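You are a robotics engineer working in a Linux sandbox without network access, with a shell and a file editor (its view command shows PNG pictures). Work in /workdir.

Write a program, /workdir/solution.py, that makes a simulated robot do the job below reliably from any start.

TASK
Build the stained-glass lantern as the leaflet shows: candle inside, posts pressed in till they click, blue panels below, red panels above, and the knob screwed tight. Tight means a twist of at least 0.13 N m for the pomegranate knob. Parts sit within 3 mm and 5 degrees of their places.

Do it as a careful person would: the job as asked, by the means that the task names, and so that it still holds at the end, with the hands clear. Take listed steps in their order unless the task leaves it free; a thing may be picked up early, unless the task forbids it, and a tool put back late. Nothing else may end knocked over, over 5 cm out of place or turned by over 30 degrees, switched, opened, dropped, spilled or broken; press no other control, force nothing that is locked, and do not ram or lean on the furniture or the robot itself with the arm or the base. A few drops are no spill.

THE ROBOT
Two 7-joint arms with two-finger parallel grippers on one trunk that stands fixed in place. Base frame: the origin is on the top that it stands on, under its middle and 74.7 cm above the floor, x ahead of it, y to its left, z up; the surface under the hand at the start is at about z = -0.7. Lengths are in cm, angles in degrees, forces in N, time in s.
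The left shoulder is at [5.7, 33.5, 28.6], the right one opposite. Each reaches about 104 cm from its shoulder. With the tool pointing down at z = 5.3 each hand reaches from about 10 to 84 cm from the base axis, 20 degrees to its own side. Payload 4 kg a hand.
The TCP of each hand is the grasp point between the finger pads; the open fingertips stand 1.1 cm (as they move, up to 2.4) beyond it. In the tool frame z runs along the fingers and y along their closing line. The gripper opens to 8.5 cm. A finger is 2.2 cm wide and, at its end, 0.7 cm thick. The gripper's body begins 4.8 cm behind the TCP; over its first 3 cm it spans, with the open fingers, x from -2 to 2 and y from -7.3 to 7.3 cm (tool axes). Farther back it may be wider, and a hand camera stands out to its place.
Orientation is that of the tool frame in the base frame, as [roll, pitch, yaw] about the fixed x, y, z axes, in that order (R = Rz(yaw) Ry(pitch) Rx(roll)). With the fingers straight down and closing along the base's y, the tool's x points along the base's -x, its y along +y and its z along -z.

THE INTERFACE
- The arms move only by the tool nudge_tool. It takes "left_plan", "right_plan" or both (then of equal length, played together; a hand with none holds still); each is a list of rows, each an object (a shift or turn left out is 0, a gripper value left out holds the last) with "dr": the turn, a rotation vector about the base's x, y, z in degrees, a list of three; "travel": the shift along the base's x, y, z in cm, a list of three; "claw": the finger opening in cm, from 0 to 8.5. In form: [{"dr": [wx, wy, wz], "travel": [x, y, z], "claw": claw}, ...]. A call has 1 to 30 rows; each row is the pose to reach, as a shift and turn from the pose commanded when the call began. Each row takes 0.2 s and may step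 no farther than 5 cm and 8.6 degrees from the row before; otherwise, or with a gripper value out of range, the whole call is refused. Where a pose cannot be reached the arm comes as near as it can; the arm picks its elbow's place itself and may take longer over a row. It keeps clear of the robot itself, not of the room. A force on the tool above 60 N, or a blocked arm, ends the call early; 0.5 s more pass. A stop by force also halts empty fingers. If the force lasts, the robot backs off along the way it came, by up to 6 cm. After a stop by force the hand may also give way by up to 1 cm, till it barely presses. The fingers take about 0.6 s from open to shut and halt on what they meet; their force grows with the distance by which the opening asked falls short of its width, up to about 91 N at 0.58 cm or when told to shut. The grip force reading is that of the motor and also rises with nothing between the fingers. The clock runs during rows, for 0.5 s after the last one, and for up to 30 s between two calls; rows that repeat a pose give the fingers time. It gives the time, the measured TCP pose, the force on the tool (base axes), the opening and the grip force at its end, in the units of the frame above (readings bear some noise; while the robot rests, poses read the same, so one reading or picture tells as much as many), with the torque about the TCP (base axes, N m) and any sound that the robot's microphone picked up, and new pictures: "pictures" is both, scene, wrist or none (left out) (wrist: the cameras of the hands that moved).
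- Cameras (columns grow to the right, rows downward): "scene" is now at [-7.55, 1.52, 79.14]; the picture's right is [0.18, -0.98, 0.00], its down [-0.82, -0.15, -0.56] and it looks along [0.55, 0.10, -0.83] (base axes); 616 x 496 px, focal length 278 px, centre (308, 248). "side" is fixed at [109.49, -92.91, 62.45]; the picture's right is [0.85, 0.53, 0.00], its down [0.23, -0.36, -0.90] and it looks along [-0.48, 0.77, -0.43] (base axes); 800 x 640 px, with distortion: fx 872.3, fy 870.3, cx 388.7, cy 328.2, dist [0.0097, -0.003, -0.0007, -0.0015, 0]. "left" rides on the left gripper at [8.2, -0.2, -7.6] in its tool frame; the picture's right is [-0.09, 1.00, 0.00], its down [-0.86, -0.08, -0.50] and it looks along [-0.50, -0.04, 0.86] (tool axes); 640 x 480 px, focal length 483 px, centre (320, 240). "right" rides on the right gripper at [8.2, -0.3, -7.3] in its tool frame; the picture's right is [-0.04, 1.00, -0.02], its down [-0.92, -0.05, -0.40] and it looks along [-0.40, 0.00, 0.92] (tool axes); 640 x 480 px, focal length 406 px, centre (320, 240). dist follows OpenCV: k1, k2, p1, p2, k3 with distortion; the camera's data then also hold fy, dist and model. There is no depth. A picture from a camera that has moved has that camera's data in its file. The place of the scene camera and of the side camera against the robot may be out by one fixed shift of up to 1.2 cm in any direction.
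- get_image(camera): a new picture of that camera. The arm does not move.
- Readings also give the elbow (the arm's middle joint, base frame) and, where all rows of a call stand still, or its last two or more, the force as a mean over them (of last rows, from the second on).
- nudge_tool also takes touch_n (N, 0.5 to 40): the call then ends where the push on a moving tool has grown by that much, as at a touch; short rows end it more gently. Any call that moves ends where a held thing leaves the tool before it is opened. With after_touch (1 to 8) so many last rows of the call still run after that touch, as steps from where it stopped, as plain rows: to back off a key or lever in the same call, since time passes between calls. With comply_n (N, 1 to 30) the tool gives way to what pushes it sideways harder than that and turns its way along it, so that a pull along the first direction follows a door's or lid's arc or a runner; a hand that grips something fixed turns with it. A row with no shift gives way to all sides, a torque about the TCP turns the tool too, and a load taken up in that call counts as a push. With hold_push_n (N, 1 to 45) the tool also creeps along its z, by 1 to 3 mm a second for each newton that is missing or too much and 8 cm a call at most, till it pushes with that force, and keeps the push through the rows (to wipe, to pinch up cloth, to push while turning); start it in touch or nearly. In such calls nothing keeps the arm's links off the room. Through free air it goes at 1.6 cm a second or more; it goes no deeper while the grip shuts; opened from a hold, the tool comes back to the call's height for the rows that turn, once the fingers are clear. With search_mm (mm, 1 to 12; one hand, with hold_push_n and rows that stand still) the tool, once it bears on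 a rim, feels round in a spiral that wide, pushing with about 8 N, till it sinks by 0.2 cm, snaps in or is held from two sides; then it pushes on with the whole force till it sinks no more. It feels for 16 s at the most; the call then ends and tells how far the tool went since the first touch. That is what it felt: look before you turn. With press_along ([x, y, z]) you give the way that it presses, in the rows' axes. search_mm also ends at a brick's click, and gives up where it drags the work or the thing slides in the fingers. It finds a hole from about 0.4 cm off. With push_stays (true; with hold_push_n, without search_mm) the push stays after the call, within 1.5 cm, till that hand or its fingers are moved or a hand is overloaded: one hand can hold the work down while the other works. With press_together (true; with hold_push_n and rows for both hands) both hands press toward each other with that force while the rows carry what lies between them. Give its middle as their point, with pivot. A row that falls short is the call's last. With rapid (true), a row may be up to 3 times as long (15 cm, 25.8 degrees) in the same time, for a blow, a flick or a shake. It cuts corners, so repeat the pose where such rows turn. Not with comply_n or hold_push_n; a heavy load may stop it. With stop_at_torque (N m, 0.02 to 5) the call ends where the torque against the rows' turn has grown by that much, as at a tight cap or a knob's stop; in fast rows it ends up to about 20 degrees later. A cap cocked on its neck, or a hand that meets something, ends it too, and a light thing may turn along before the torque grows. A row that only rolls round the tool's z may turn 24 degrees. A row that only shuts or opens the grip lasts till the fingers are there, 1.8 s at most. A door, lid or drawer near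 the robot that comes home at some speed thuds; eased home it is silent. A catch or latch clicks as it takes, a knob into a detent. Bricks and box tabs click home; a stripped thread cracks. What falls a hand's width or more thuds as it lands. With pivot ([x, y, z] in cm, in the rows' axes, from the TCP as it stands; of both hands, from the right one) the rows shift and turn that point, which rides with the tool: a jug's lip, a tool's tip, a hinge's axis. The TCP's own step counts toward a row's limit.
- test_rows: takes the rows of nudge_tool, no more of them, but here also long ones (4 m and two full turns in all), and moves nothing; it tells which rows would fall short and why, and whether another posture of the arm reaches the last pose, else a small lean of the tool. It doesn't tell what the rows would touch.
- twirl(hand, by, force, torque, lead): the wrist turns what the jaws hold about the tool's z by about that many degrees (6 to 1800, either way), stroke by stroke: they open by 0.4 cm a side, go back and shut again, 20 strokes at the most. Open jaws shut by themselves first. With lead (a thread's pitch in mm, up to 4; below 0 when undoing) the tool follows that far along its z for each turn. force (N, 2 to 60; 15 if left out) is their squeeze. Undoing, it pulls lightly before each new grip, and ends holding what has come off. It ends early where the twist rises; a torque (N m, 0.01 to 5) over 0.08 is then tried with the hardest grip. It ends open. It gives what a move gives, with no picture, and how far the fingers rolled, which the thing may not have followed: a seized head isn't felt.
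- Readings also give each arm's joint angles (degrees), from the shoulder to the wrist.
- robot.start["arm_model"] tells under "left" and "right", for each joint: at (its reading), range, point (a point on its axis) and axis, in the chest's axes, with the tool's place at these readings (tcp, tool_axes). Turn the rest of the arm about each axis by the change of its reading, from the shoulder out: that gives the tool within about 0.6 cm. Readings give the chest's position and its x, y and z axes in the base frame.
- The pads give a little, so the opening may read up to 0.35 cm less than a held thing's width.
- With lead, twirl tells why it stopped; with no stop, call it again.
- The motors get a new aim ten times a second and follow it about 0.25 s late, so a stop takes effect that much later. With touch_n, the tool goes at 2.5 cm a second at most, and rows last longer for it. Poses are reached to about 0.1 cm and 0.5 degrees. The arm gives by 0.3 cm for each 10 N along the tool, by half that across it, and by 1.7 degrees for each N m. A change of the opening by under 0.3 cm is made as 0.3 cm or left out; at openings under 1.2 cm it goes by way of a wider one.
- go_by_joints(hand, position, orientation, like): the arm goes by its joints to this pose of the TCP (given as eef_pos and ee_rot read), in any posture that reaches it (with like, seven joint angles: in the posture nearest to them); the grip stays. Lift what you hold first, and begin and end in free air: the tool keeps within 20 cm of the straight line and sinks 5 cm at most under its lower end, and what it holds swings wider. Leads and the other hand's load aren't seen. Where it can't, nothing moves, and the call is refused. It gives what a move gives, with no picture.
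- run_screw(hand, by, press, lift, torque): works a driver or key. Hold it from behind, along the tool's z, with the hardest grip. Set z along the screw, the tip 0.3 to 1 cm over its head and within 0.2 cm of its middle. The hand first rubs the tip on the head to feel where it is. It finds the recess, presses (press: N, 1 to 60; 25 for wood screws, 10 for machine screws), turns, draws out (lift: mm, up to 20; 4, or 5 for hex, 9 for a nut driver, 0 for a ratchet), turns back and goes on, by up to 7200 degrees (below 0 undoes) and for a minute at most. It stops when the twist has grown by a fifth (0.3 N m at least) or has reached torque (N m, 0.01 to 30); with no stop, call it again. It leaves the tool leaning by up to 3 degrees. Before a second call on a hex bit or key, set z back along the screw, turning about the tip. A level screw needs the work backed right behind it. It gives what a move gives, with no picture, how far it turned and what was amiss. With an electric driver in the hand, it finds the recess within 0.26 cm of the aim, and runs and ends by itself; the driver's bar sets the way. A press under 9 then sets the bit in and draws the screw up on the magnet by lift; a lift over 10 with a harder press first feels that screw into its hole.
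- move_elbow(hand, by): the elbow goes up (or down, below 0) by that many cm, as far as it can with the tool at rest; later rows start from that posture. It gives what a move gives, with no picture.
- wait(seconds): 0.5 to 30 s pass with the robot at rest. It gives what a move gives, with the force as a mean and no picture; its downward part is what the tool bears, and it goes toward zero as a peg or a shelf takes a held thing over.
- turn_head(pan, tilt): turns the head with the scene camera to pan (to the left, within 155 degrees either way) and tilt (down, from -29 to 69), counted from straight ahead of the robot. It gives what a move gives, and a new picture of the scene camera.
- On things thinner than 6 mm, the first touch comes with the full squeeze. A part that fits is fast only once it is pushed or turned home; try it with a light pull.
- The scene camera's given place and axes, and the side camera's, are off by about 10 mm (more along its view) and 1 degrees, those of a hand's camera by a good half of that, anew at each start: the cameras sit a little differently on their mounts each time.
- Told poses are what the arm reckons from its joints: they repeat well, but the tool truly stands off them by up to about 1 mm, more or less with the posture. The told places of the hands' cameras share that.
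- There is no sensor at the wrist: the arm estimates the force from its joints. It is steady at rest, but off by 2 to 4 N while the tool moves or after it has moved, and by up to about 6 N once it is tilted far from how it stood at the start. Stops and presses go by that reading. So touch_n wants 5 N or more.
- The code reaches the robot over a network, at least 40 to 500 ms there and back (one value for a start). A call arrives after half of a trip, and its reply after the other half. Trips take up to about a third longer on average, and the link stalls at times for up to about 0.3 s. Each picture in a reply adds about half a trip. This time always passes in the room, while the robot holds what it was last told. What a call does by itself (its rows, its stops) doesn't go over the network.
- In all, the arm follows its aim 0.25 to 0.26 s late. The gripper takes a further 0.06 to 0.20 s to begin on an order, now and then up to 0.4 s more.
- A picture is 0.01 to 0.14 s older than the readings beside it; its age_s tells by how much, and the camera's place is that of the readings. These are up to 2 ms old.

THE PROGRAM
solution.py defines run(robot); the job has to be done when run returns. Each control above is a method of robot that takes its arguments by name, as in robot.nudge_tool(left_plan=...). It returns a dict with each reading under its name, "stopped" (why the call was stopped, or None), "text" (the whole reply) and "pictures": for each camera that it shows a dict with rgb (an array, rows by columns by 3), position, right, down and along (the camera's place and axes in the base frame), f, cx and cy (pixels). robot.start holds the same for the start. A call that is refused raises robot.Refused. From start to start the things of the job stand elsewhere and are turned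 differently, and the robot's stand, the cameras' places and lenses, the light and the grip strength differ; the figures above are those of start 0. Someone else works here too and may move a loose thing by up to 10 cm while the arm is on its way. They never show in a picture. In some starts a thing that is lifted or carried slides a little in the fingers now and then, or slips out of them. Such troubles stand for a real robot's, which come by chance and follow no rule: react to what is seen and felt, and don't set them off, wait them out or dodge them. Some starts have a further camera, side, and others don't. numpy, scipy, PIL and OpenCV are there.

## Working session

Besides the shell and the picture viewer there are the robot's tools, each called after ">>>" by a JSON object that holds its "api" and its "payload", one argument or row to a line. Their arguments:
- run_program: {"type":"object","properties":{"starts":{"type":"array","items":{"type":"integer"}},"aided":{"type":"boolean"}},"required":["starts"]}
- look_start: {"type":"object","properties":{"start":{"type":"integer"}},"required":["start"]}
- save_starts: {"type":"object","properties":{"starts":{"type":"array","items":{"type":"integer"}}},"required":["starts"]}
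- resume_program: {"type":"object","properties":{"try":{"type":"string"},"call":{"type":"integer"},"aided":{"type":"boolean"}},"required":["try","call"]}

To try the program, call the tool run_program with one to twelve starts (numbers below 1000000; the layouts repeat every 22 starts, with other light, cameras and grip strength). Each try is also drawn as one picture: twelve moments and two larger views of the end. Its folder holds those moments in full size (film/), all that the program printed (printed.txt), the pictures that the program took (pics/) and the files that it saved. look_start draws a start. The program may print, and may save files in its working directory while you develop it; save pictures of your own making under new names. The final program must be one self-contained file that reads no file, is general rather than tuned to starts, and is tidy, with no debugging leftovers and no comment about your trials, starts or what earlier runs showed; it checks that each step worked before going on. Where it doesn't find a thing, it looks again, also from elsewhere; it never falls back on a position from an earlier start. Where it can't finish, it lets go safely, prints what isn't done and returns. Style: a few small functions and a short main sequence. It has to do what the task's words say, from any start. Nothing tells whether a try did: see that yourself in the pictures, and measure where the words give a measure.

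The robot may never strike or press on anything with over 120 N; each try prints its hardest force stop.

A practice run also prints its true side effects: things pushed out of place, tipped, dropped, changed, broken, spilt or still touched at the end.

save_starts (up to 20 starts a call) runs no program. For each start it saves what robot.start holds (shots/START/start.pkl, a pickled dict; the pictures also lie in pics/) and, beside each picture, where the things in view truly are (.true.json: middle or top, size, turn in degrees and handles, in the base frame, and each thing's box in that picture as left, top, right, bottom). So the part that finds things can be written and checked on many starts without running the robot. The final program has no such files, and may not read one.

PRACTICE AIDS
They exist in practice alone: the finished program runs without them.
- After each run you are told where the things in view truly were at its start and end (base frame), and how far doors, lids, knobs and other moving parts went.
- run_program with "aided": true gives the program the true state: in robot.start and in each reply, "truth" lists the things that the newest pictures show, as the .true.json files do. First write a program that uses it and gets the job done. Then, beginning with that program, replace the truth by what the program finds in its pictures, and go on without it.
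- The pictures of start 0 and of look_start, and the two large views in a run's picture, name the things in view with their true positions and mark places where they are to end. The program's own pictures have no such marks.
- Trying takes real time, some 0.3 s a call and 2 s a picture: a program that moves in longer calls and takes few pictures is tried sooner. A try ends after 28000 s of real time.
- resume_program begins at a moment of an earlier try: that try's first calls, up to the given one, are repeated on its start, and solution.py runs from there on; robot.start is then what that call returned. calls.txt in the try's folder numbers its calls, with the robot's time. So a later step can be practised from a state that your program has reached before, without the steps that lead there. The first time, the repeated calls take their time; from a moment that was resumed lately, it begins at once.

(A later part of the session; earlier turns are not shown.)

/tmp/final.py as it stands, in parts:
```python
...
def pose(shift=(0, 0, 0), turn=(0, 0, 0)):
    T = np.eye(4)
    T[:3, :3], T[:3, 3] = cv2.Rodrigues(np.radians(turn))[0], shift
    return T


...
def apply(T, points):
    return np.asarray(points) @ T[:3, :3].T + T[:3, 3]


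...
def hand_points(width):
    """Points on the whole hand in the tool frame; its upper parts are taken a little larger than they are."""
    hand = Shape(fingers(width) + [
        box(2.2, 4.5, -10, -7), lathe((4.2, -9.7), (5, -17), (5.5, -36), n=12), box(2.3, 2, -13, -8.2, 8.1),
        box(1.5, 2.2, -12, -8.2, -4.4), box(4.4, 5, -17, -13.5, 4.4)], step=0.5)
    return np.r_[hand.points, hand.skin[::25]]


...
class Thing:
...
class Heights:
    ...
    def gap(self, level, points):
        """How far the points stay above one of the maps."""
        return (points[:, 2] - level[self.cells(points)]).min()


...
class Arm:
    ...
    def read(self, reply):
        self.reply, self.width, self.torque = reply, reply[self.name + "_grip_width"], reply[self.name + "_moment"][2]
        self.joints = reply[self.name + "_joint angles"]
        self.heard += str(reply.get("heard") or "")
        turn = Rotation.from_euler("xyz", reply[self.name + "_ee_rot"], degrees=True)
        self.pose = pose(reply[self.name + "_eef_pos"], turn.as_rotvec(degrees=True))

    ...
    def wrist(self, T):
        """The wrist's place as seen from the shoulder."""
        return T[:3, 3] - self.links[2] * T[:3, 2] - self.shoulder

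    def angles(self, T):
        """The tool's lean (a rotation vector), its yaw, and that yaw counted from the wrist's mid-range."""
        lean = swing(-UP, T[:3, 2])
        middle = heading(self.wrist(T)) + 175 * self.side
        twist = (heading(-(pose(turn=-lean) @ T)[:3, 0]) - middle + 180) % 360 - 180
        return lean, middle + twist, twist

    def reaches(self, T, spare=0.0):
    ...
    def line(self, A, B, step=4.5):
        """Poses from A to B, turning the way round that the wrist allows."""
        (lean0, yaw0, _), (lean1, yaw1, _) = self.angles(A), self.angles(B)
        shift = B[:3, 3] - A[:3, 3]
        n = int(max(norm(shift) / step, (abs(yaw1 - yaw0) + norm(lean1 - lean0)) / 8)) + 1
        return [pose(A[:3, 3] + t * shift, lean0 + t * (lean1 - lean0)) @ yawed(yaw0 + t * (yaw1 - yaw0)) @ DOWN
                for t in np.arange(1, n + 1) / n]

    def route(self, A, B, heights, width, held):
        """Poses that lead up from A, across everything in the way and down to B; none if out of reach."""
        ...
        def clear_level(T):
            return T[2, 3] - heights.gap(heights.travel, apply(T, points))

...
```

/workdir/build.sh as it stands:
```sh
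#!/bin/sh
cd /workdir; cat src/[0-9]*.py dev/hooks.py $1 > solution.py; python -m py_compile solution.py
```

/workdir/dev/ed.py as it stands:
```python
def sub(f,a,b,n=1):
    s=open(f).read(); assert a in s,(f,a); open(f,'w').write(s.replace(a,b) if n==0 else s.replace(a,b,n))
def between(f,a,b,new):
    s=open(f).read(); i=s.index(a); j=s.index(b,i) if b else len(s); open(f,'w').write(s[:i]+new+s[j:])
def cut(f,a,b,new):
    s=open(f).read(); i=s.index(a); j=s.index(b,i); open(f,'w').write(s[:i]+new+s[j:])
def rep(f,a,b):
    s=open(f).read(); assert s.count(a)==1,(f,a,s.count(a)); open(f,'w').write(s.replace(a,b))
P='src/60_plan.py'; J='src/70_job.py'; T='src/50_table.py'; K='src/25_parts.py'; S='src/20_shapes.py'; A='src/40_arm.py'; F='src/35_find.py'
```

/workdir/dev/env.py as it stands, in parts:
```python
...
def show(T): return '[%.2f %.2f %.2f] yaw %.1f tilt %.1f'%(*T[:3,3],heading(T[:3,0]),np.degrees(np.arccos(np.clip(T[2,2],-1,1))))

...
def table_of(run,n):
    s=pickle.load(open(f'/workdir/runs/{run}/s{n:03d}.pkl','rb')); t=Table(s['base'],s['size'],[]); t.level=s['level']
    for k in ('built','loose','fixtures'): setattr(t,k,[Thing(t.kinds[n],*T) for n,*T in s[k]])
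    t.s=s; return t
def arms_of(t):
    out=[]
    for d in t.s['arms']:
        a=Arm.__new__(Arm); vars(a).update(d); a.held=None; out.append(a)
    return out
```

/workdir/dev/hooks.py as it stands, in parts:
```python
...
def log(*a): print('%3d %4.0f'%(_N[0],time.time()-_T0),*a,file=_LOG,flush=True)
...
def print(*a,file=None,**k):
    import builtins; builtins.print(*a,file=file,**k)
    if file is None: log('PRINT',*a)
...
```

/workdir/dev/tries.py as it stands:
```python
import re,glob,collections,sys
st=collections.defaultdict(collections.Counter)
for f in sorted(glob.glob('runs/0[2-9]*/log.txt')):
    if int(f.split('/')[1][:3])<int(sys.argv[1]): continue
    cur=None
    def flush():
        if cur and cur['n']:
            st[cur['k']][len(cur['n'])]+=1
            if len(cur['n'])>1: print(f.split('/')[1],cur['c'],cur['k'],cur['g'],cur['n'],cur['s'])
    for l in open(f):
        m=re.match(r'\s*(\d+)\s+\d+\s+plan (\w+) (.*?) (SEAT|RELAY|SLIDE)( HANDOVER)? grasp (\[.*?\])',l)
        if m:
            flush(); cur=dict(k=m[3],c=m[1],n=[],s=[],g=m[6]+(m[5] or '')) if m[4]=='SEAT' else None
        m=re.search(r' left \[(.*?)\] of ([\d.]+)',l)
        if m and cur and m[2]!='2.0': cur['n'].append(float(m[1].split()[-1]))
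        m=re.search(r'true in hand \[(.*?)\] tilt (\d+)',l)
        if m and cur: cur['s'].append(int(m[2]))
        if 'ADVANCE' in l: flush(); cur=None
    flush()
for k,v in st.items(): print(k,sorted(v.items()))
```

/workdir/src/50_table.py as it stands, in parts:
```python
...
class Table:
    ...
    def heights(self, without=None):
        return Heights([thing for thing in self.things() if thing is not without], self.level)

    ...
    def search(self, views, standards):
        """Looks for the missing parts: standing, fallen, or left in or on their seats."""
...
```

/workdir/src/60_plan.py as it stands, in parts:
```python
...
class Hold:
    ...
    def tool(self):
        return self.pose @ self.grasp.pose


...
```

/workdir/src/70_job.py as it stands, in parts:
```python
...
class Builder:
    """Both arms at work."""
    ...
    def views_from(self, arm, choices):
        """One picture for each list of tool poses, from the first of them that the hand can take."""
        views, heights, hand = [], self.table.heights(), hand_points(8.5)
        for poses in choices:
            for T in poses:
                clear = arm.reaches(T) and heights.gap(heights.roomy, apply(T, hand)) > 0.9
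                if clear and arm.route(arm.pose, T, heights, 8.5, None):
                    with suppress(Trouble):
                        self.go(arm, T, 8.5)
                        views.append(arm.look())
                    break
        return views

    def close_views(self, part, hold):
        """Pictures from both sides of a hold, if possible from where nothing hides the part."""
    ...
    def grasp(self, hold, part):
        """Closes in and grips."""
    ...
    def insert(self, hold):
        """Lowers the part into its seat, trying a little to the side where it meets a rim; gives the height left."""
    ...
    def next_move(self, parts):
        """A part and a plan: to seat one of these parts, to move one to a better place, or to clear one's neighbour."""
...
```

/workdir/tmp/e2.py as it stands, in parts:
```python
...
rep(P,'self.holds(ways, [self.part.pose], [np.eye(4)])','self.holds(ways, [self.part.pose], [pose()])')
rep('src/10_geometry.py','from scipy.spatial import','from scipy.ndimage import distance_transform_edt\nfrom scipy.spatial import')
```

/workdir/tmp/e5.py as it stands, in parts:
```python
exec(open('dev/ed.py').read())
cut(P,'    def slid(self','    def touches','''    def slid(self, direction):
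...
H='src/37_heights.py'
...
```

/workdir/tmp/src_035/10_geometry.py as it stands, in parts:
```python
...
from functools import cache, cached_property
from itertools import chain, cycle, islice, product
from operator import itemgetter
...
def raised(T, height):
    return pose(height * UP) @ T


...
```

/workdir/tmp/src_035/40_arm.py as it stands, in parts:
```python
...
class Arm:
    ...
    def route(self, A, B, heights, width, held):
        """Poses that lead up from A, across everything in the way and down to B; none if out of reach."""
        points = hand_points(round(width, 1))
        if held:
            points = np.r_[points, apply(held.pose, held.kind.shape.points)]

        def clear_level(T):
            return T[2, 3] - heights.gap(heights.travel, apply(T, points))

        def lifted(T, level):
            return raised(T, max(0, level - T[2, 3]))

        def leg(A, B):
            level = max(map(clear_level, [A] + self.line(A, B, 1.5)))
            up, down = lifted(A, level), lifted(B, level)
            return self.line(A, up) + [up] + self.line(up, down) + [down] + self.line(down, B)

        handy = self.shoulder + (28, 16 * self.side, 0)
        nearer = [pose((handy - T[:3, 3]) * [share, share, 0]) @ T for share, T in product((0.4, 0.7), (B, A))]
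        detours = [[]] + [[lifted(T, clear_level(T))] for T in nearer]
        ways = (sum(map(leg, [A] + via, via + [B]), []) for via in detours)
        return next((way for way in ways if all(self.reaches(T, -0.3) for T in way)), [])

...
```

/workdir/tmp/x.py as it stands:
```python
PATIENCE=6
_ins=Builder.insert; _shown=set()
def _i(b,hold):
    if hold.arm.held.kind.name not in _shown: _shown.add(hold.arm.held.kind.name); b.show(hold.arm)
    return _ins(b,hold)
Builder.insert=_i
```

>>> {"api": "run_program", "payload": {
  "starts": [122,123,125,126],
  "aided": true
}}

```text
start 122: the program ran to its end; ended at 3036 s after 1265 calls; force stops 0; side effects: none; picture: runs/038_start122/film.png
truly, at the start (base frame, cm): lantern base middle [58.1, -2.5, 0.8], turned -33.0 degrees; lantern candle middle [34.5, 18.0, 1.9], turned -19.0 degrees; blue lattice panel middle [57.4, -38.2, 3.6], turned -81.0 degrees; red lattice panel middle [66.4, -36.9, 3.6], turned -73.0 degrees; cross rail middle [44.9, -37.9, 0.7], turned -52.0 degrees; blue lattice panel middle [62.2, -22.0, 3.6], turned -75.0 degrees; red lattice panel middle [61.7, -38.1, 3.6], turned -77.0 degrees; cross rail middle [25.2, -31.7, -0.1], turned -168.0 degrees; blue lattice panel middle [66.2, -23.1, 3.6], turned 99.0 degrees; red lattice panel middle [56.8, -23.2, 3.6], turned -89.0 degrees; cross rail middle [43.0, -48.4, 0.7], turned 19.0 degrees; blue lattice panel middle [47.7, -27.7, 3.6], turned 92.0 degrees; red lattice panel middle [51.9, -39.2, 3.6], turned -81.0 degrees; cross rail middle [33.5, -23.4, -0.1], turned -87.0 degrees; top frame middle [64.1, 21.0, 0.8], turned 95.0 degrees; lantern roof middle [58.2, 40.8, 3.3], turned 59.0 degrees
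truly, at the end (base frame, cm): lantern base middle [45.8, -3.8, 0.8], turned -39.0 degrees; lantern candle middle [45.8, -3.8, 3.3], turned -61.0 degrees; blue lattice panel middle [42.6, -7.8, 5.8], turned -39.0 degrees; red lattice panel middle [49.1, 0.3, 14.0], turned -39.0 degrees; cross rail middle [42.6, -7.8, 9.9], turned -39.0 degrees; blue lattice panel middle [49.9, -7.1, 5.8], turned -129.0 degrees; red lattice panel middle [42.5, -7.8, 14.0], turned -39.0 degrees; cross rail middle [41.8, -0.6, 9.9], turned -129.0 degrees; blue lattice panel middle [41.8, -0.6, 5.8], turned 51.0 degrees; red lattice panel middle [41.7, -0.5, 14.0], turned -129.0 degrees; cross rail middle [49.1, 0.2, 9.9], turned -39.0 degrees; blue lattice panel middle [49.0, 0.2, 5.8], turned -39.0 degrees; red lattice panel middle [49.9, -7.0, 14.0], turned 51.0 degrees; cross rail middle [49.8, -7.1, 9.9], turned -129.0 degrees; top frame middle [45.8, -3.8, 18.2], turned 50.0 degrees; lantern roof middle [45.8, -3.8, 21.3], turned -40.0 degrees
Looking again: injected drop of blue panel
Looking again: injected drop of blue panel
Looking again: injected drop of blue panel
Looking again: injected drop of rail
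Looking again: injected drop of rail
Looking again: injected drop of rail
Looking again: injected drop of knob
The lantern is built.
calls 1265 wall 4739

start 123: the program ran to its end; ended at 1875 s after 819 calls; force stops 0; side effects: lantern low0 was dropped, not set down; picture: runs/038_start123/film.png
truly, at the start (base frame, cm): lantern base middle [55.4, 2.6, 0.4], turned -171.0 degrees; lantern candle middle [47.8, 26.6, 2.2], turned -56.0 degrees; blue lattice panel middle [73.0, -19.6, 3.1], turned -85.0 degrees; red lattice panel middle [74.0, -32.4, 3.1], turned -85.0 degrees; cross rail middle [53.3, -30.6, 0.3], turned -130.0 degrees; blue lattice panel middle [66.3, -20.2, 3.1], turned -85.0 degrees; red lattice panel middle [62.5, -20.5, 3.1], turned -85.0 degrees; cross rail middle [48.9, -37.6, 0.3], turned -85.0 degrees; blue lattice panel middle [68.7, -32.8, 3.1], turned -85.0 degrees; red lattice panel middle [55.2, -21.5, 3.1], turned 81.0 degrees; cross rail middle [28.7, -27.2, -0.4], turned -138.0 degrees; blue lattice panel middle [63.5, -33.2, 3.1], turned 95.0 degrees; red lattice panel middle [59.8, -33.5, 3.1], turned -79.0 degrees; cross rail middle [43.2, -20.2, -0.4], turned -86.0 degrees; top frame middle [65.6, 25.7, 0.4], turned 2.0 degrees; lantern roof middle [67.3, 41.9, 2.8], turned 133.0 degrees
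truly, at the end (base frame, cm): lantern base middle [52.1, -0.2, 0.4], turned -171.0 degrees; lantern candle middle [52.1, -0.2, 2.8], turned -97.0 degrees; blue lattice panel middle [51.0, -0.3, 5.7], turned 106.0 degrees; red lattice panel middle [74.0, -32.4, 3.1], turned -86.0 degrees; cross rail middle [53.3, -30.5, 0.3], turned -130.0 degrees; blue lattice panel middle [57.0, 0.6, 5.1], turned -81.0 degrees; red lattice panel middle [62.5, -20.5, 3.1], turned -86.0 degrees; cross rail middle [48.9, -37.5, 0.3], turned -85.0 degrees; blue lattice panel middle [51.3, 4.7, 5.1], turned -171.0 degrees; red lattice panel middle [55.2, -21.5, 3.1], turned 81.0 degrees; cross rail middle [28.7, -27.2, -0.4], turned -138.0 degrees; blue lattice panel middle [52.9, -5.1, 5.1], turned 9.0 degrees; red lattice panel middle [59.8, -33.5, 3.1], turned -79.0 degrees; cross rail middle [43.2, -20.2, -0.4], turned -86.0 degrees; top frame middle [65.6, 25.7, 0.4], turned 2.0 degrees; lantern roof middle [67.3, 41.9, 2.8], turned 133.0 degrees
Looking again: injected drop of candle
Looking again: injected drop of blue panel
Looking again: injected drop of blue panel
Looking again: the blue panel is not where it was
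Looking again: no blue panel is found where a hand can take it
Looking again: no blue panel is found where a hand can take it
Looking again: no blue panel is found where a hand can take it
Looking again: the blue panel is not where it was
lution.py", line 1751, in run
    else: _run(robot)
          ~~~~^^^^^^^
  File "solution.py", line 1633, in run
    builder.build()
    ~~~~~~~~~~~~~^^
  File "solution.py", line 1618, in build
    self.look_again()
    ~~~~~~~~~~~~~~~^^
  File "solution.py", line 1775, in _l2
    if _S['tries']>5: raise RuntimeError('stuck')
                      ^^^^^^^^^^^^^^^^^^^^^^^^^^^
RuntimeError: stuck

calls 819 wall 2945

start 125: the program ran to its end; ended at 1792 s after 783 calls; force stops 0; side effects: lantern low2 on the floor; picture: runs/038_start125/film.png
truly, at the start (base frame, cm): lantern base middle [46.9, -8.5, 1.1], turned 79.0 degrees; lantern candle middle [43.5, 30.2, 3.0], turned 73.0 degrees; blue lattice panel middle [49.2, -41.6, 3.9], turned -95.0 degrees; red lattice panel middle [60.2, -42.5, 3.9], turned -95.0 degrees; cross rail middle [43.9, -29.0, 1.0], turned -66.0 degrees; blue lattice panel middle [65.8, -43.0, 3.9], turned -95.0 degrees; red lattice panel middle [63.4, -27.9, 3.9], turned -99.0 degrees; cross rail middle [35.6, -29.5, 0.3], turned -101.0 degrees; blue lattice panel middle [57.1, -29.0, 3.9], turned -92.0 degrees; red lattice panel middle [52.5, -26.8, 3.9], turned -100.0 degrees; cross rail middle [30.0, -43.7, 0.3], turned -20.0 degrees; blue lattice panel middle [52.4, -42.1, 3.9], turned -83.0 degrees; red lattice panel middle [66.9, -29.5, 3.9], turned -95.0 degrees; cross rail middle [39.2, -50.2, 0.3], turned 166.0 degrees; top frame middle [69.8, 15.3, 1.1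], turned 108.0 degrees; lantern roof middle [66.0, 34.1, 3.7], turned 70.0 degrees
truly, at the end (base frame, cm): lantern base middle [46.7, -8.4, 1.1], turned 79.0 degrees; lantern candle middle [46.7, -8.4, 3.6], turned -3.0 degrees; blue lattice panel middle [45.7, -13.4, 6.1], turned -11.0 degrees; red lattice panel middle [60.2, -42.5, 3.9], turned -95.0 degrees; cross rail middle [43.9, -29.0, 1.0], turned -66.0 degrees; blue lattice panel middle [51.8, -9.5, 6.1], turned 79.0 degrees; red lattice panel middle [63.4, -27.9, 3.9], turned -99.0 degrees; cross rail middle [35.6, -29.5, 0.3], turned -101.0 degrees; blue lattice panel middle [112.6, 46.6, -74.1], turned -31.0 degrees; red lattice panel middle [52.5, -26.8, 3.9], turned -100.0 degrees; cross rail middle [30.0, -43.7, 0.3], turned -20.0 degrees; blue lattice panel middle [47.6, -3.3, 6.1], turned -11.0 degrees; red lattice panel middle [66.9, -29.6, 3.9], turned -95.0 degrees; cross rail middle [39.2, -50.2, 0.3], turned 166.0 degrees; top frame middle [69.8, 15.3, 1.1], turned 108.0 degrees; lantern roof middle [66.0, 34.1, 3.7], turned 70.0 degrees
Looking again: injected drop of blue panel
Looking again: the blue panel is not where it was
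Looking again: injected drop of blue panel
Looking again: the blue panel is not where it was
Looking again: no blue panel is found where a hand can take it
Looking again: no blue panel is found where a hand can take it
Looking again: no blue panel is found where a hand can take it
Looking again: no blue panel is found where a hand can take it
lution.py", line 1751, in run
    else: _run(robot)
          ~~~~^^^^^^^
  File "solution.py", line 1633, in run
    builder.build()
    ~~~~~~~~~~~~~^^
  File "solution.py", line 1618, in build
    self.look_again()
    ~~~~~~~~~~~~~~~^^
  File "solution.py", line 1775, in _l2
    if _S['tries']>5: raise RuntimeError('stuck')
                      ^^^^^^^^^^^^^^^^^^^^^^^^^^^
RuntimeError: stuck

calls 783 wall 3090

start 126: the program ran to its end; ended at 1852 s after 845 calls; force stops 0; side effects: lantern low3 on the floor; lantern low3 was dropped, not set down; picture: runs/038_start126/film.png
truly, at the start (base frame, cm): lantern base middle [53.8, 8.3, 1.3], turned -34.0 degrees; lantern candle middle [35.2, 25.7, 3.2], turned 19.0 degrees; blue lattice panel middle [66.5, -10.1, 4.1], turned -78.0 degrees; red lattice panel middle [53.9, -12.6, 4.1], turned 93.0 degrees; cross rail middle [44.3, -12.4, 1.2], turned 121.0 degrees; blue lattice panel middle [47.3, -25.7, 4.1], turned 87.0 degrees; red lattice panel middle [61.0, -11.6, 4.1], turned 95.0 degrees; cross rail middle [31.4, -22.0, 0.4], turned 109.0 degrees; blue lattice panel middle [65.7, -25.6, 4.1], turned 93.0 degrees; red lattice panel middle [55.8, -25.6, 4.1], turned -87.0 degrees; cross rail middle [42.6, -21.5, 1.2], turned -53.0 degrees; blue lattice panel middle [48.3, -12.9, 4.1], turned -87.0 degrees; red lattice panel middle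 [62.0, -25.1, 4.1], turned -82.0 degrees; cross rail middle [37.3, -30.0, 1.2], turned 75.0 degrees; top frame middle [54.2, 32.3, 1.2], turned -80.0 degrees; lantern roof middle [48.9, 50.7, 3.8], turned -114.0 degrees
truly, at the end (base frame, cm): lantern base middle [45.8, 8.2, 1.3], turned -58.0 degrees; lantern candle middle [45.8, 8.2, 3.8], turned 117.0 degrees; blue lattice panel middle [43.1, 12.7, 6.3], turned -148.0 degrees; red lattice panel middle [53.9, -12.6, 4.1], turned 93.0 degrees; cross rail middle [44.3, -12.5, 1.2], turned 121.0 degrees; blue lattice panel middle [48.5, 3.8, 6.3], turned 32.0 degrees; red lattice panel middle [61.0, -11.6, 4.1], turned 95.0 degrees; cross rail middle [31.4, -22.0, 0.4], turned 109.0 degrees; blue lattice panel middle [50.3, 10.9, 6.3], turned 122.0 degrees; red lattice panel middle [55.8, -25.6, 4.1], turned -87.0 degrees; cross rail middle [42.6, -21.5, 1.2], turned -53.0 degrees; blue lattice panel middle [85.7, 3.6, -74.0], turned -96.0 degrees; red lattice panel middle [62.0, -25.1, 4.1], turned -82.0 degrees; cross rail middle [37.3, -30.0, 1.2], turned 75.0 degrees; top frame middle [54.2, 32.3, 1.2], turned -80.0 degrees; lantern roof middle [48.9, 50.7, 3.8], turned -114.0 degrees
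Looking again: injected drop of blue panel
Looking again: injected drop of blue panel
Looking again: no blue panel is found where a hand can take it
Looking again: no blue panel is found where a hand can take it
Looking again: no blue panel is found where a hand can take it
Looking again: no blue panel is found where a hand can take it
Looking again: no blue panel is found where a hand can take it
lution.py", line 1751, in run
    else: _run(robot)
          ~~~~^^^^^^^
  File "solution.py", line 1633, in run
    builder.build()
    ~~~~~~~~~~~~~^^
  File "solution.py", line 1618, in build
    self.look_again()
    ~~~~~~~~~~~~~~~^^
  File "solution.py", line 1775, in _l2
    if _S['tries']>5: raise RuntimeError('stuck')
                      ^^^^^^^^^^^^^^^^^^^^^^^^^^^
RuntimeError: stuck

calls 845 wall 2965
```

```bash
cd /workdir; awk '{print $3}' /tmp/d0.txt | sort | uniq -c | tr '\n' ' '; for r in 122 123 125 126; do echo $r; grep -E "INJECTED|TROUBLE in adv|review|SLIDE|RELAY|HANDOVER" runs/038_start$r/log.txt | grep -v injected | sed -E 's/review \[[0-9, ]+\]/review/; s/base \[[^]]*\] y[-0-9.]+ t0.0//; s/grasp \[.* open/open/' | cut -c1-190 | head -24; done
```

```text
      1        8 FAIL     112 ok 122
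 81  370   plan right base RELAY open 7.0 from [58.04 -2.51 -0.68] y57.4 t0.0 to [46.00 -4.00 -0.68] y57.4 t0.0
258  847   INJECTED drop of blue panel [60.08 -14.65 28.19] y52.6 t0.1
303  978   review missing {}  [('blue panel', '[66.86 3.81 -0.43] y70.0 t90.0')]
354 1140   INJECTED drop of blue panel [52.58 -17.22 28.30] y11.3 t0.1
399 1261   review missing {}  [('blue panel', '[38.39 -15.24 -0.43] y15.5 t90.0')]
427 1356   plan right blue panel SEAT HANDOVER open 7.8 from [66.85 3.80 -0.43] y-110.0 t90.0 to [43.08 -8.22 5.76] y147.8 t0.0
437 1376   INJECTED drop of blue panel [59.97 0.03 25.41] y55.5 t17.6
485 1498   review missing {}  [('blue panel', '[65.86 -5.46 -0.43] y16.4 t90.0')]
489 1528   plan right blue panel SEAT HANDOVER open 7.8 from [65.85 -5.47 -0.43] y-163.6 t90.0 to [41.47 -1.02 5.76] y57.7 t0.0
531 1661   plan left blue panel SLIDE open 1.0 from [38.54 -15.19 -0.43] y15.6 t90.0 to [34.62 -12.98 -0.43] y15.6 t90.0
540 1692   plan left blue panel SEAT HANDOVER open 7.4 from [34.63 -13.01 -0.43] y-164.9 t90.0 to [43.22 -8.11 5.76] y147.8 t0.0
589 1824   INJECTED drop of rail [46.60 -20.87 22.75] y-43.6 t0.3
634 2026   review missing {'rail': 1}  []
677 2299   review missing {}  [('rail', '[34.50 -38.39 -0.08] y98.3 t90.0')]
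712 2402   INJECTED drop of rail [43.82 -12.99 23.04] y46.4 t18.7
757 2604   review missing {'rail': 1}  []
801 2858   review missing {}  [('rail', '[42.63 -16.52 -0.08] y28.3 t0.0')]
852 2999   plan right rail SEAT HANDOVER open 3.2 from [34.50 -38.44 -0.08] y98.4 t90.0 to [43.23 -8.11 9.85] y147.8 t0.0
859 3012   INJECTED drop of rail [35.84 -36.01 24.43] y-44.4 t22.8
907 3148   review missing {'rail': 1}  []
938 3291   review missing {}  [('rail', '[35.74 -37.05 -0.08] y59.2 t0.0')]
1109 3689   INJECTED drop of knob [40.99 22.59 28.54] y-31.6 t0.1
1154 3832   review missing {'knob': 1}  
1197 4034   review missing {}  
123
 81  360   plan left base RELAY open 6.7 from [55.36 2.56 -0.93] y8.9 t0.0 to [52.00 0.00 -0.93] y8.9 t0.0
101  409   INJECTED drop of candle [48.55 18.20 14.51] y-119.7 t30.2
146  520   review missing {}  [('candle', '[48.30 26.49 -0.21] y117.5 t0.0')]
297  926   INJECTED drop of blue panel [69.36 -19.63 16.73] y95.0 t0.4
342 1051   review missing {}  [('blue panel', '[73.19 -18.62 3.10] y94.5 t4.6')]
416 1269   plan left blue panel SEAT HANDOVER open 2.5 from [73.10 -18.69 3.09] y94.4 t4.8 to [47.23 -0.93 5.16] y-81.2 t0.0
424 1293   INJECTED drop of blue panel [47.46 4.46 34.84] y30.2 t54.0
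472 1448   review missing {'blue panel': 1}  []
515 1646   review missing {}  [('blue panel', '[61.35 64.60 3.23] y2.4 t34.8')]
523 1688   TROUBLE in advance the blue panel is not where it was
566 1826   review missing {'blue panel': 1}  []
597 2033   review missing {'blue panel': 1}  []
597 2033   TROUBLE in advance no blue panel is found where a hand can take it
639 2196   review missing {}  [('blue panel', '[55.94 0.41 3.52] y106.1 t31.3')]
639 2197   TROUBLE in advance no blue panel is found where a hand can take it
682 2335   review missing {'blue panel': 1}  []
726 2545   review missing {'blue panel': 1}  []
726 2545   TROUBLE in advance no blue panel is found where a hand can take it
770 2701   review missing {'blue panel': 1}  []
814 2915   review missing {}  [('blue panel', '[64.28 65.36 3.82] y2.3 t27.8')]
819 2945   TROUBLE in advance the blue panel is not where it was
125
237  815   INJECTED drop of blue panel [50.51 -11.32 28.59] y19.2 t0.1
282  943   review missing {}  [('blue panel', '[68.56 -9.75 -0.09] y32.0 t90.0')]
282  945   TROUBLE in advance the blue panel is not where it was
329 1101   review missing {}  [('blue panel', '[49.11 -41.52 3.88] y85.3 t0.0')]
383 1262   plan right blue panel SEAT HANDOVER open 7.7 from [68.56 -9.80 -0.09] y-148.0 t90.0 to [41.54 -7.38 6.06] y78.9 t0.0
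393 1283   INJECTED drop of blue panel [50.69 -5.22 29.53] y11.5 t27.0
441 1452   review missing {'blue panel': 1}  []
484 1674   review missing {}  [('blue panel', '[69.83 52.16 3.23] y175.6 t7.3')]
488 1703   TROUBLE in advance the blue panel is not where it was
531 1849   review missing {'blue panel': 1}  []
563 2054   review missing {'blue panel': 1}  []
563 2054   TROUBLE in advance no blue panel is found where a hand can take it
605 2233   review missing {'blue panel': 1}  []
636 2374   review missing {'blue panel': 1}  []
636 2374   TROUBLE in advance no blue panel is found where a hand can take it
678 2569   review missing {'blue panel': 1}  []
710 2735   review missing {'blue panel': 1}  []
710 2735   TROUBLE in advance no blue panel is found where a hand can take it
752 2927   review missing {'blue panel': 1}  []
783 3090   review missing {'blue panel': 1}  []
783 3090   TROUBLE in advance no blue panel is found where a hand can take it
126
 80  336   plan left base RELAY open 7.0 from [53.94 8.28 -0.21] y56.2 t0.0 to [46.00 8.00 -0.21] y32.2 t0.0
317  990   INJECTED drop of blue panel [48.47 1.67 29.07] y39.5 t0.5
362 1112   review missing {}  [('blue panel', '[56.55 2.56 0.96] y31.9 t74.1')]
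391 1217   plan right blue panel SLIDE open 1.0 from [56.42 2.54 0.85] y31.5 t76.0 to [61.77 1.26 0.04] y31.5 t90.0
401 1254   plan left blue panel SEAT HANDOVER open 7.8 from [61.59 1.29 0.04] y-147.1 t90.0 to [41.39 5.45 6.24] y-58.2 t0.0
411 1273   INJECTED drop of blue panel [64.50 3.22 24.91] y32.9 t0.3
463 1415   review missing {'blue panel': 1}  []
505 1597   review missing {'blue panel': 1}  []
505 1597   TROUBLE in advance no blue panel is found where a hand can take it
549 1734   review missing {'blue panel': 1}  []
590 1958   review missing {'blue panel': 1}  []
590 1958   TROUBLE in advance no blue panel is found where a hand can take it
634 2086   review missing {'blue panel': 1}  []
675 2282   review missing {'blue panel': 1}  []
675 2282   TROUBLE in advance no blue panel is found where a hand can take it
718 2408   review missing {'blue panel': 1}  []
760 2610   review missing {'blue panel': 1}  []
760 2610   TROUBLE in advance no blue panel is found where a hand can take it
804 2752   review missing {'blue panel': 1}  []
845 2965   review missing {'blue panel': 1}  []
845 2965   TROUBLE in advance no blue panel is found where a hand can take it
```

```bash
cd /workdir && python - <<'EOF'
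import glob,re
seen=set()
for f in sorted(glob.glob('runs/0*/log.txt')):
    L=open(f).readlines(); run=f.split('/')[1]; np_=0
    for i,l in enumerate(L):
        if '  plan ' in l: plan=l; np_+=1
        if 'left the tool' in l:
            m=re.search(r'plan (\w+) (.*?) (SEAT|RELAY)( HANDOVER)?.* from (\[.*?\])',plan)
            rv=[x for x in L[i:i+60] if ' review' in x and 'missing {}' in x][:1]
            print(run,l.split()[0],'pick#%d'%np_,m and ' '.join(x for x in m.groups()[1:] if x),'at',re.search(r'\} (\[.*?\])',l)[1],'row',re.search(r'stopped in row (\d+)',l)[1],'call+%d'%(int(l.split()[0])-int(plan.split()[0])),'->',rv and re.findall(r"\('[a-z ]+', '(.*?)'",rv[0])[:1])
EOF
sed -n 1,40p src/37_heights.py
```

```text
011_start24 199 pick#6 None at [54.42, -29.55, 25.74] row 4 call+1 -> []
012_start32 265 pick#9 blue panel SEAT [62.49 -20.11 3.71] at [62.53, -20.13, 10.08] row 5 call+4 -> []
016_start24 239 pick#8 blue panel SEAT [46.63 -17.95 4.10] at [46.65, -17.94, 10.63] row 5 call+4 -> ['[55.78 -17.39 2.09] y175.4 t81.0']
018_start24 457 pick#8 red panel RELAY [48.56 -29.40 2.12] at [35.55, -37.59, 9.51] row 17 call+5 -> ['[34.15 -38.07 0.70] y167.8 t89.3']
018_start24 481 pick#9 red panel RELAY [34.12 -38.08 0.80] at [35.82, -38.29, 3.47] row 2 call+3 -> ['[33.61 -40.84 0.31] y161.7 t90.0']
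019_start36 30 pick#0 red panel RELAY [33.69 -40.76 0.31] at [44.84, -5.63, 3.13] row 4 call+-493 -> []
019_start36 64 pick#0 red panel RELAY [33.69 -40.76 0.31] at [46.13, -5.48, 1.38] row 2 call+-459 -> []
019_start36 66 pick#0 red panel RELAY [33.69 -40.76 0.31] at [46.15, -5.51, 3.39] row 4 call+-457 -> []
020_start30 270 pick#9 blue panel SEAT [52.66 -26.54 3.44] at [52.61, -26.53, 24.08] row 4 call+5 -> ['[38.94 6.96 13.17] y85.1 t0.0']
023_start49 198 pick#6 blue panel SEAT [50.54 -41.55 4.26] at [50.6, -41.57, 11.43] row 5 call+4 -> ['[50.56 -41.58 4.26] y94.5 t0.0']
023_start49 535 pick#19 red panel SEAT [55.71 -29.83 4.26] at [55.69, -29.83, 10.92] row 5 call+4 -> ['[51.64 -29.98 2.28] y88.3 t89.8']
024_start65 518 pick#19 frame SEAT [68.23 11.62 0.21] at [65.94, 7.27, 21.35] row 6 call+5 -> ['[67.75 9.85 0.21] y61.1 t0.0']
026_start57 289 pick#10 blue panel SEAT [63.49 -33.15 3.08] at [63.5, -33.13, 9.56] row 5 call+4 -> ['[63.46 -33.34 3.08] y94.1 t0.0']
026_start57 464 pick#16 red panel SEAT [73.99 -32.33 3.08] at [71.75, -31.24, 16.15] row 4 call+5 -> ['[73.75 -32.39 3.26] y94.5 t4.9']
026_start57 518 pick#17 red panel SEAT [55.17 -21.44 3.08] at [55.15, -21.39, 9.59] row 5 call+4 -> ['[58.53 -21.71 1.00] y94.6 t72.4']
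026_start59 196 pick#6 blue panel SEAT [65.72 -42.87 3.89] at [56.15, -19.77, 28.62] row 12 call+5 -> ['[49.07 -26.43 1.69] y85.9 t72.1']
026_start83 523 pick#18 red panel SEAT [64.91 -34.10 3.80] at [49.77, -8.33, 27.15] row 13 call+5 -> ['[54.59 -10.72 0.48] y104.3 t88.1']
026_start83 617 pick#20 frame SEAT [53.66 25.68 0.49] at [52.59, 30.51, 5.63] row 5 call+4 -> ['[53.57 25.64 0.49] y13.0 t0.0']
027_start59 858 pick#21 knob SEAT [47.19 22.13 0.43] at [46.84, -0.9, 30.08] row 13 call+5 -> []
030_start116 508 pick#11 rail SEAT [42.86 -39.64 0.52] at [48.83, -26.43, 21.6] row 10 call+5 -> ['[45.77 -29.07 0.52] y55.3 t90.0']
030_start116 666 pick#16 red panel SEAT [69.84 -43.73 3.25] at [64.47, -26.9, 26.37] row 10 call+5 -> ['[78.21 53.32 4.90] y3.4 t23.3']
030_start118 210 pick#7 blue panel SEAT [63.47 -25.74 3.42] at [47.08, 3.93, 27.57] row 16 call+5 -> ['[47.40 -2.59 0.72] y3.7 t68.6']
035_start131 646 pick#19 frame SEAT [67.93 12.87 0.15] at [66.06, 8.36, 8.24] row 6 call+6 -> ['[67.52 12.23 0.15] y66.9 t0.0']
035_start131 723 pick#21 roof SEAT [71.82 29.74 0.15] at [71.52, 29.7, 8.89] row 5 call+5 -> ['[72.24 30.35 0.15] y79.8 t0.0']
037_start112 243 pick#7 blue panel SEAT [65.75 -29.78 3.98] at [65.81, -29.76, 10.42] row 5 call+5 -> ['[62.69 -29.62 1.89] y88.6 t72.0']
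037_start112 1626 pick#30 rail SEAT [52.93 54.29 0.52] at [50.24, 16.94, 22.62] row 15 call+6 -> []
037_start114 247 pick#6 blue panel SEAT [44.81 -33.22 3.35] at [57.31, -11.06, 14.77] row 30 call+46 -> []
037_start114 588 pick#18 red panel SEAT [54.56 -49.28 3.35] at [52.06, -29.24, 26.2] row 10 call+6 -> ['[23.83 10.26 4.31] y83.7 t0.0']
037_start119 362 pick#12 rail SEAT [38.33 -40.18 -0.27] at [46.7, -6.95, 22.52] row 17 call+6 -> ['[47.89 -9.99 0.36] y46.8 t81.4']
038_start122 432 pick#11 blue panel SEAT  HANDOVER [66.85 3.80 -0.43] at [65.68, 0.66, 1.13] row 2 call+5 -> ['[65.86 -5.46 -0.43] y16.4 t90.0']
038_start122 494 pick#12 blue panel SEAT  HANDOVER [65.85 -5.47 -0.43] at [62.66, -6.41, 0.95] row 2 call+5 -> []
# ---------------------------------------------------------------- keeping clear

LEDGE = 0.35  # the highest step that a sliding part rides up


class Heights:
    """A map of how high the things on the table stand: as they are, and with room to spare round them."""

    def __init__(self, things, table):
        self.close = np.full((800, 1200), table, "f4")
        for thing in things:
            points = apply(thing.pose, thing.kind.shape.skin)
            np.maximum.at(self.close, self.cells(points), points[:, 2].astype("f4"))
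        self.close = cv2.erode(cv2.dilate(self.close, np.ones((7, 7))), np.ones((5, 5)))
        self.roomy = cv2.dilate(self.close, cv2.getStructuringElement(cv2.MORPH_ELLIPSE, (15, 15)))
        self.travel = np.maximum(self.roomy, table + 6) + 1.5

    @staticmethod
    def cells(points):
        return tuple(((points[:, :2] + [15, 90]) / CELL).astype(int).clip(0, [799, 1199]).T)

    def bed(self, face):
        """The height at which the middle of a flat face comes to rest when it is let down, and its normal then."""
        middle, ground = face.mean(0), np.c_[face[:, :2], self.close[self.cells(face)]]
        planes = ConvexHull(np.r_[ground[ground[:, 2] <= face[:, 2] + LEDGE], [middle - 20 * UP]]).equations
        return min(((middle[2] - (n[:3] @ middle + n[3]) / n[2], n[:3]) for n in planes if n[2] > 0.1), key=itemgetter(0))

    def gap(self, level, points):
        """How far the points stay above one of the maps."""
        return (points[:, 2] - level[self.cells(points)]).min()
```

```bash
cd /workdir && awk '$1>=428 && $1<=435 || $1>=541 && $1<=547' runs/038_start122/log.txt | cut -c1-220; awk '$1>=384 && $1<=390' runs/038_start125/log.txt | cut -c1-220; awk '$1>=201 && $1<=250' runs/037_start114/log.txt | grep -E "left \[|seen in|left the tool|fit sight|true in" | cut -c1-150; python dev/tries.py 37 | tail -20
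```

```text
429 1362     r  {'touch_n': 7} [65.58, 0.48, 1.16] F [0.3, 1.0, 2.9] M 0.03 w 7.84 0.0 
430 1363     r  {} [65.58, 0.48, 1.17] F [0.4, 1.0, 3.0] M 0.04 w 7.24 0.1 
431 1365     r  {'touch_n': 6} [65.65, 0.52, 1.02] F [-0.9, 0.3, 6.2] M 0.18 w 7.24 0.9 
432 1367     r  {} [65.68, 0.66, 1.13] F [0.7, -0.1, 3.2] M 0.05 w 7.0 15.8 stopped in row 2: the held thing left the tool; the commanded pose is now the measured one
433 1369     r  {} [65.66, 0.65, 1.15] F [0.8, 0.1, 1.1] M 0.06 w 7.0 64.3 
434 1370     r  {} [65.67, 0.65, 1.15] F [0.5, -0.2, 2.0] M 0.06 w 7.0 64.6 
542 1698     l  {'touch_n': 7} [31.16, -13.92, 1.16] F [1.0, 0.4, 1.2] M -0.01 w 7.44 0.1 
543 1699     l  {} [31.16, -13.92, 1.18] F [1.0, 0.4, 1.2] M -0.02 w 7.12 0.1 
544 1700     l  {'touch_n': 6} [31.17, -13.95, 1.11] F [0.6, 0.5, 2.1] M 0.03 w 7.12 0.2 stopped in row 4: touch
545 1702     l  {} [31.17, -13.97, 1.19] F [0.3, 1.1, 3.7] M -0.06 w 6.96 35.9 
546 1704     l  {} [31.16, -14.02, 1.21] F [0.4, 0.5, 3.9] M -0.03 w 6.96 66.8 
547 1706     l  {} [31.16, -14.02, 1.21] F [0.6, 0.5, 3.5] M -0.01 w 6.96 66.3 
385 1269     r  {'touch_n': 7} [65.76, -11.54, 1.48] F [0.8, 0.3, 0.2] M 0.16 w 7.71 0.0 
386 1270     r  {} [65.77, -11.54, 1.49] F [0.8, 0.3, 0.2] M 0.15 w 7.23 0.0 
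387 1271     r  {'touch_n': 6} [65.7, -11.56, 1.23] F [0.4, 0.2, 1.2] M 0.19 w 7.23 0.4 stopped in row 5: touch
388 1273     r  {} [65.76, -11.51, 1.28] F [0.7, 0.8, 2.2] M 0.15 w 6.91 9.7 
389 1274     r  {} [65.76, -11.51, 1.3] F [0.1, 0.5, 3.2] M 0.15 w 6.91 37.4 
390 1276     r  {} [65.76, -11.51, 1.31] F [0.2, 0.5, 3.1] M 0.15 w 6.91 67.7 
209  681      true in hand [ 0.12  0.04 -0.58] tilt 0
211  683      true in hand [ 0.06  0.05 -0.61] tilt 0
211  684   fit sight 0.55 d[0.   0.   0.75] r[ 0. -0. -0.] [0.54 0.53 0.53]
211  684   fit sight 0.72 d[ 0.04 -0.08  0.  ] r[-0.  -0.   0.1] [0.72 0.72 0.72]
213  689    left [ 0.02  0.04 14.23] of 14.8
221  713    seen in hand 0.79 blue panel d[ 0.21  0.05 -0.77] r[-0.1 -0.2 -0.2]
226  730      true in hand [-0.16  0.08  0.03] tilt 0
228  732      true in hand [-0.12  0.03  0.04] tilt 0
228  732   fit sight 0.61 d[-0.   -0.    0.25] r[ 0.  0. -0.] [0.6  0.58 0.57]
228  732   fit sight 0.73 d[0.01 0.   0.  ] r[-0. -0.  0.] [0.73 0.73 0.73]
230  737    left [ 0.01  0.05 14.11] of 14.8
238  763    seen in hand 0.77 blue panel d[-0.08 -0.1   0.01] r[-0.4  0.2  0.1]
243  780      true in hand [-0.07  0.09 -0.01] tilt 1
245  783      true in hand [-0.1   0.06  0.04] tilt 1
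245  783   fit sight 0.50 d[ 0.   -0.    0.25] r[-0.  0.  0.] [0.49 0.48 0.47]
245  783   fit sight 0.72 d[-0.01  0.01  0.  ] r[-0. -0. -0.] [0.72 0.72 0.72]
247  792     r  {'touch_n': 6} [57.31, -11.06, 14.77] F [-0.2, -0.2, 0.4] M 0.05 w 0.0 35.7 stopped in row 30: the held thing left the tool; the comma
037_start112 197 blue panel [0.00 0.00 3.97] [14.68, 0.24] [0, 0, 0, 0]
037_start112 599 rail [0.00 0.00 2.03] [7.68, 7.65, 0.0] [1, 1, 0, 1, 1, 0]
037_start114 201 blue panel [0.00 0.00 3.93] [14.23, 14.11] [0, 0, 0, 0, 1, 1]
037_start119 225 blue panel [0.00 0.00 4.54] [14.83, 0.03] [0, 0, 0, 0]
037_start119 527 red panel [0.00 0.00 4.03] [6.85, 0.0] [0, 0, 0, 0]
038_start122 307 blue panel [0.00 0.00 4.61] [15.15, 0.01] [0, 0, 0, 0]
038_start123 226 post [0.00 0.00 15.25] [1.24, 0.08] []
038_start126 212 blue panel [0.00 0.00 4.61] [15.34, 15.32, 15.27, 0.08] [0, 0, 0, 0, 0, 0, 0, 0]
candle [(1, 10)]
blue panel [(1, 32), (2, 4), (4, 1)]
rail [(1, 26), (3, 1)]
red panel [(1, 22), (2, 1)]
frame [(1, 5)]
roof [(1, 5)]
knob [(1, 3)]
post [(1, 11), (2, 1)]
```

```bash
cd /workdir && export OMP_NUM_THREADS=1 OPENBLAS_NUM_THREADS=1 && cp -r src tmp/src_038 && cat > /tmp/e.py <<'EOF'
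exec(open('dev/ed.py').read())
rep(A,'''        ways = (sum(map(leg''','''        if held and A[2, 3] < clear_level(A):  # a part is not carried higher than need be
            low = list(takewhile(lambda T: clear_level(T) < clear_level(A) + 3, self.line(A, B, 2)))
            detours.insert(0, [raised(T, clear_level(T) - T[2, 3]) for T in low[-2:-1]])
        ways = (sum(map(leg''')
rep('src/10_geometry.py','islice, product','islice, product, takewhile')
rep(J,'if clear and arm.route(arm.pose, T, heights, 8.5, None):','if clear and any(arm.route(start, T, heights, 8.5, None) for start in (arm.pose, arm.home)):')
EOF
python /tmp/e.py; (timeout 570 python dev/mock.py 23 24 27 28 32 > /tmp/a.txt & timeout 570 python dev/mock.py 35 36 38 39 43 > /tmp/b.txt; wait); cut -c1-260 /tmp/a.txt /tmp/b.txt; python - <<'EOF'
exec(open('/workdir/dev/env.py').read())
t=table_of('038_start125',282); a=arms_of(t)[1]; print(show(a.pose),[a.reaches(a.pose,s) for s in (0,-.3)],a.angles(a.pose))
EOF
```

```text
23 U l20 l20 l20 l l r r r r r r rH[-3.2  2.1  0. ]>[-0.8  0.   2. ]90 rH[-3.2  2.1  0. ]>[0.8 0.  2. ]90 r r r r l10 l10 r 40s
24 U l10 l10 l l l r r r r r20 r10 r10 l r r r r l l relay(l knob [32. 38.]->[38. 24.]) r 45s
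27 U l10 l10 l10 l10 l r r r r r10 r20 !UNREACH[56.12 -1.94 23.86] yaw -3.8 tilt 160.0 r10 relay(r rail [ 23. -35.]->[ 38. -12.]) r r r r r l10 l10 relay(l knob [42. 39.]->[38. 24.]) r 46s
28 U l30 l30 l10 l10 l r r r r r r r r20 r r r r l10 l10 r 37s
32 U l l l l l r r r r r10 r10 r relay(r rail [ 54. -15.]->[ 38. -24.]) r10 r r r r l l l 39s
{'rail': 9.6}
35 U relay(l base [55.  3.]->[52.  0.]) l30 l10 l l l r r r r r r r20 r10 r r r r l l relay(l knob [35. 31.]->[46. 32.]) l 46s
36 U relay(l base [65.  4.]->[50. -2.]) l10 l10 l l l r r r r r r r r20 r r r r l l l 39s
38 U U relay(l base [54.  8.]->[42.  8.]) l20 l l l l r r r r r r r10 l r r r r l l relay(l knob [35. 39.]->[46. 40.]) l 50s
39 U l10 l l l l r r r r r l r10 HAND(r rail [ 49. -43.]->[ 46. -28.]) r r r r r l l relay(l knob [35. 31.]->[38. 24.]) r 49s
43 U l l10 l l l r r r r r10 r10 r20 relay(r rail [ 20. -41.]->[38.  8.]) l r r r r l l10 r 40s
{'rail': 11.2}
[40.14 -14.45 21.80] yaw -7.4 tilt 139.6 [np.True_, np.True_] (array([  6.824, -39.797,   0.   ]), np.float64(-183.48337291290792), np.float64(-55.53603398882751))
```

```bash
cd /workdir && export OMP_NUM_THREADS=1 OPENBLAS_NUM_THREADS=1 && awk '$1>=280 && $1<=284' runs/038_start125/log.txt | cut -c1-200; cat > /tmp/t.py <<'EOF'
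import sys; sys.argv=['x']
exec(open('dev/mock.py').read())
t=CUR[0]=table_of('038_start125',282); b=Builder.__new__(Builder); b.table=t; b.arms=arms_of(t)
for a in b.arms: a.joints=[0]*7; a.reply={}
parts=[p for p in t.loose if p.kind.name=='blue panel']; part,plan=b.next_move(parts); h=plan.start; a=h.arm; H=t.heights()
print(a.name,show(part.pose),show(h.tool),a.angles(h.tool))
T=h.tool@pose((0,7,-8)); print(a.reaches(T),H.gap(H.roomy,apply(T,hand_points(8.5))),len(a.route(a.pose,T,H,8.5,None)),len(a.route(a.home,T,H,8.5,None)),[bool(a.reaches(raised(a.pose,z),-.3)) for z in range(0,10,2)],[round(norm(a.wrist(x)),1) for x in a.line(a.pose,T)])
print(len(b.close_views(part,h)))
held=Thing(part.kind,inv(h.grasp.pose))
for T in a.route(raised(h.tool,2.5),raised(plan.goal.tool,18),t.heights(part),.5,held): print(show(T))
EOF
python /tmp/t.py
```

```text
282  943   review [245, 247, 249, 251, 253, 255, 257, 259, 261, 263, 265, 267, 272, 274, 276, 278, 280, 282] missing {} base [46.63 -8.38 -0.34] y78.9 t0.0 [('blue panel', '[68.56 -9.75 -0.09] y32.0 t
282  943 ADVANCE blue panel [-16  19   9  66  -3  94  35] [  93    2   50  142   84   20 -126]
282  945   TROUBLE in inspect the blue panel is not where it was
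282  945   fit inspect 0.00 d[-0.  0.  0.] r[0. 0. 0.] [0. 0. 0.]
282  945   TROUBLE in advance the blue panel is not where it was
282  945 PRINT Looking again: the blue panel is not where it was
{}
right [49.11 -41.54 3.88] yaw 85.2 tilt 0.0 [49.11 -41.54 8.47] yaw -94.8 tilt 180.0 (array([-0., -0.,  0.]), np.float64(-274.7502072204034), np.float64(-88.12260676916884))
True 8.672048528211633 0 18 [True, True, True, True, True] [np.float64(26.6), np.float64(26.9), np.float64(27.3), np.float64(27.8), np.float64(28.4), np.float64(29.1), np.float64(29.9), np.float64(30.8), np.float64(31.7), np.float64(32.8), np.float64(33.8), np.float64(34.9), np.float64(36.1), np.float64(37.3), np.float64(38.6), np.float64(39.8), np.float64(41.1)]
2
[49.11 -41.54 13.94] yaw -94.8 tilt 180.0
[49.11 -41.54 16.90] yaw -94.8 tilt 180.0
[49.11 -41.54 16.90] yaw -94.8 tilt 180.0
[48.97 -38.07 16.90] yaw -87.1 tilt 180.0
[48.84 -34.59 16.90] yaw -79.5 tilt 180.0
[48.70 -31.12 16.90] yaw -71.9 tilt 180.0
[48.57 -27.64 16.90] yaw -64.3 tilt 180.0
[48.44 -24.17 16.90] yaw -56.7 tilt 180.0
[48.30 -20.69 16.90] yaw -49.1 tilt 180.0
[48.30 -20.69 16.90] yaw -49.1 tilt 180.0
[48.30 -20.69 16.72] yaw -49.1 tilt 180.0
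[48.30 -20.69 20.53] yaw -49.1 tilt 180.0
[48.30 -20.69 24.33] yaw -49.1 tilt 180.0
[48.30 -20.69 28.13] yaw -49.1 tilt 180.0
[48.30 -20.69 28.13] yaw -49.1 tilt 180.0
[48.17 -17.21 28.24] yaw -41.5 tilt 180.0
[48.03 -13.74 28.34] yaw -33.9 tilt 180.0
[47.90 -10.26 28.45] yaw -26.3 tilt 180.0
[47.76 -6.79 28.55] yaw -18.7 tilt 180.0
[47.63 -3.31 28.66] yaw -11.1 tilt 180.0
[47.63 -3.31 28.66] yaw -11.1 tilt 180.0
[47.63 -3.31 28.66] yaw -11.1 tilt 180.0
```

```bash
cd /workdir && echo "PATIENCE=8" > tmp/x.py && ./build.sh tmp/x.py
```

```text
(no output)
```

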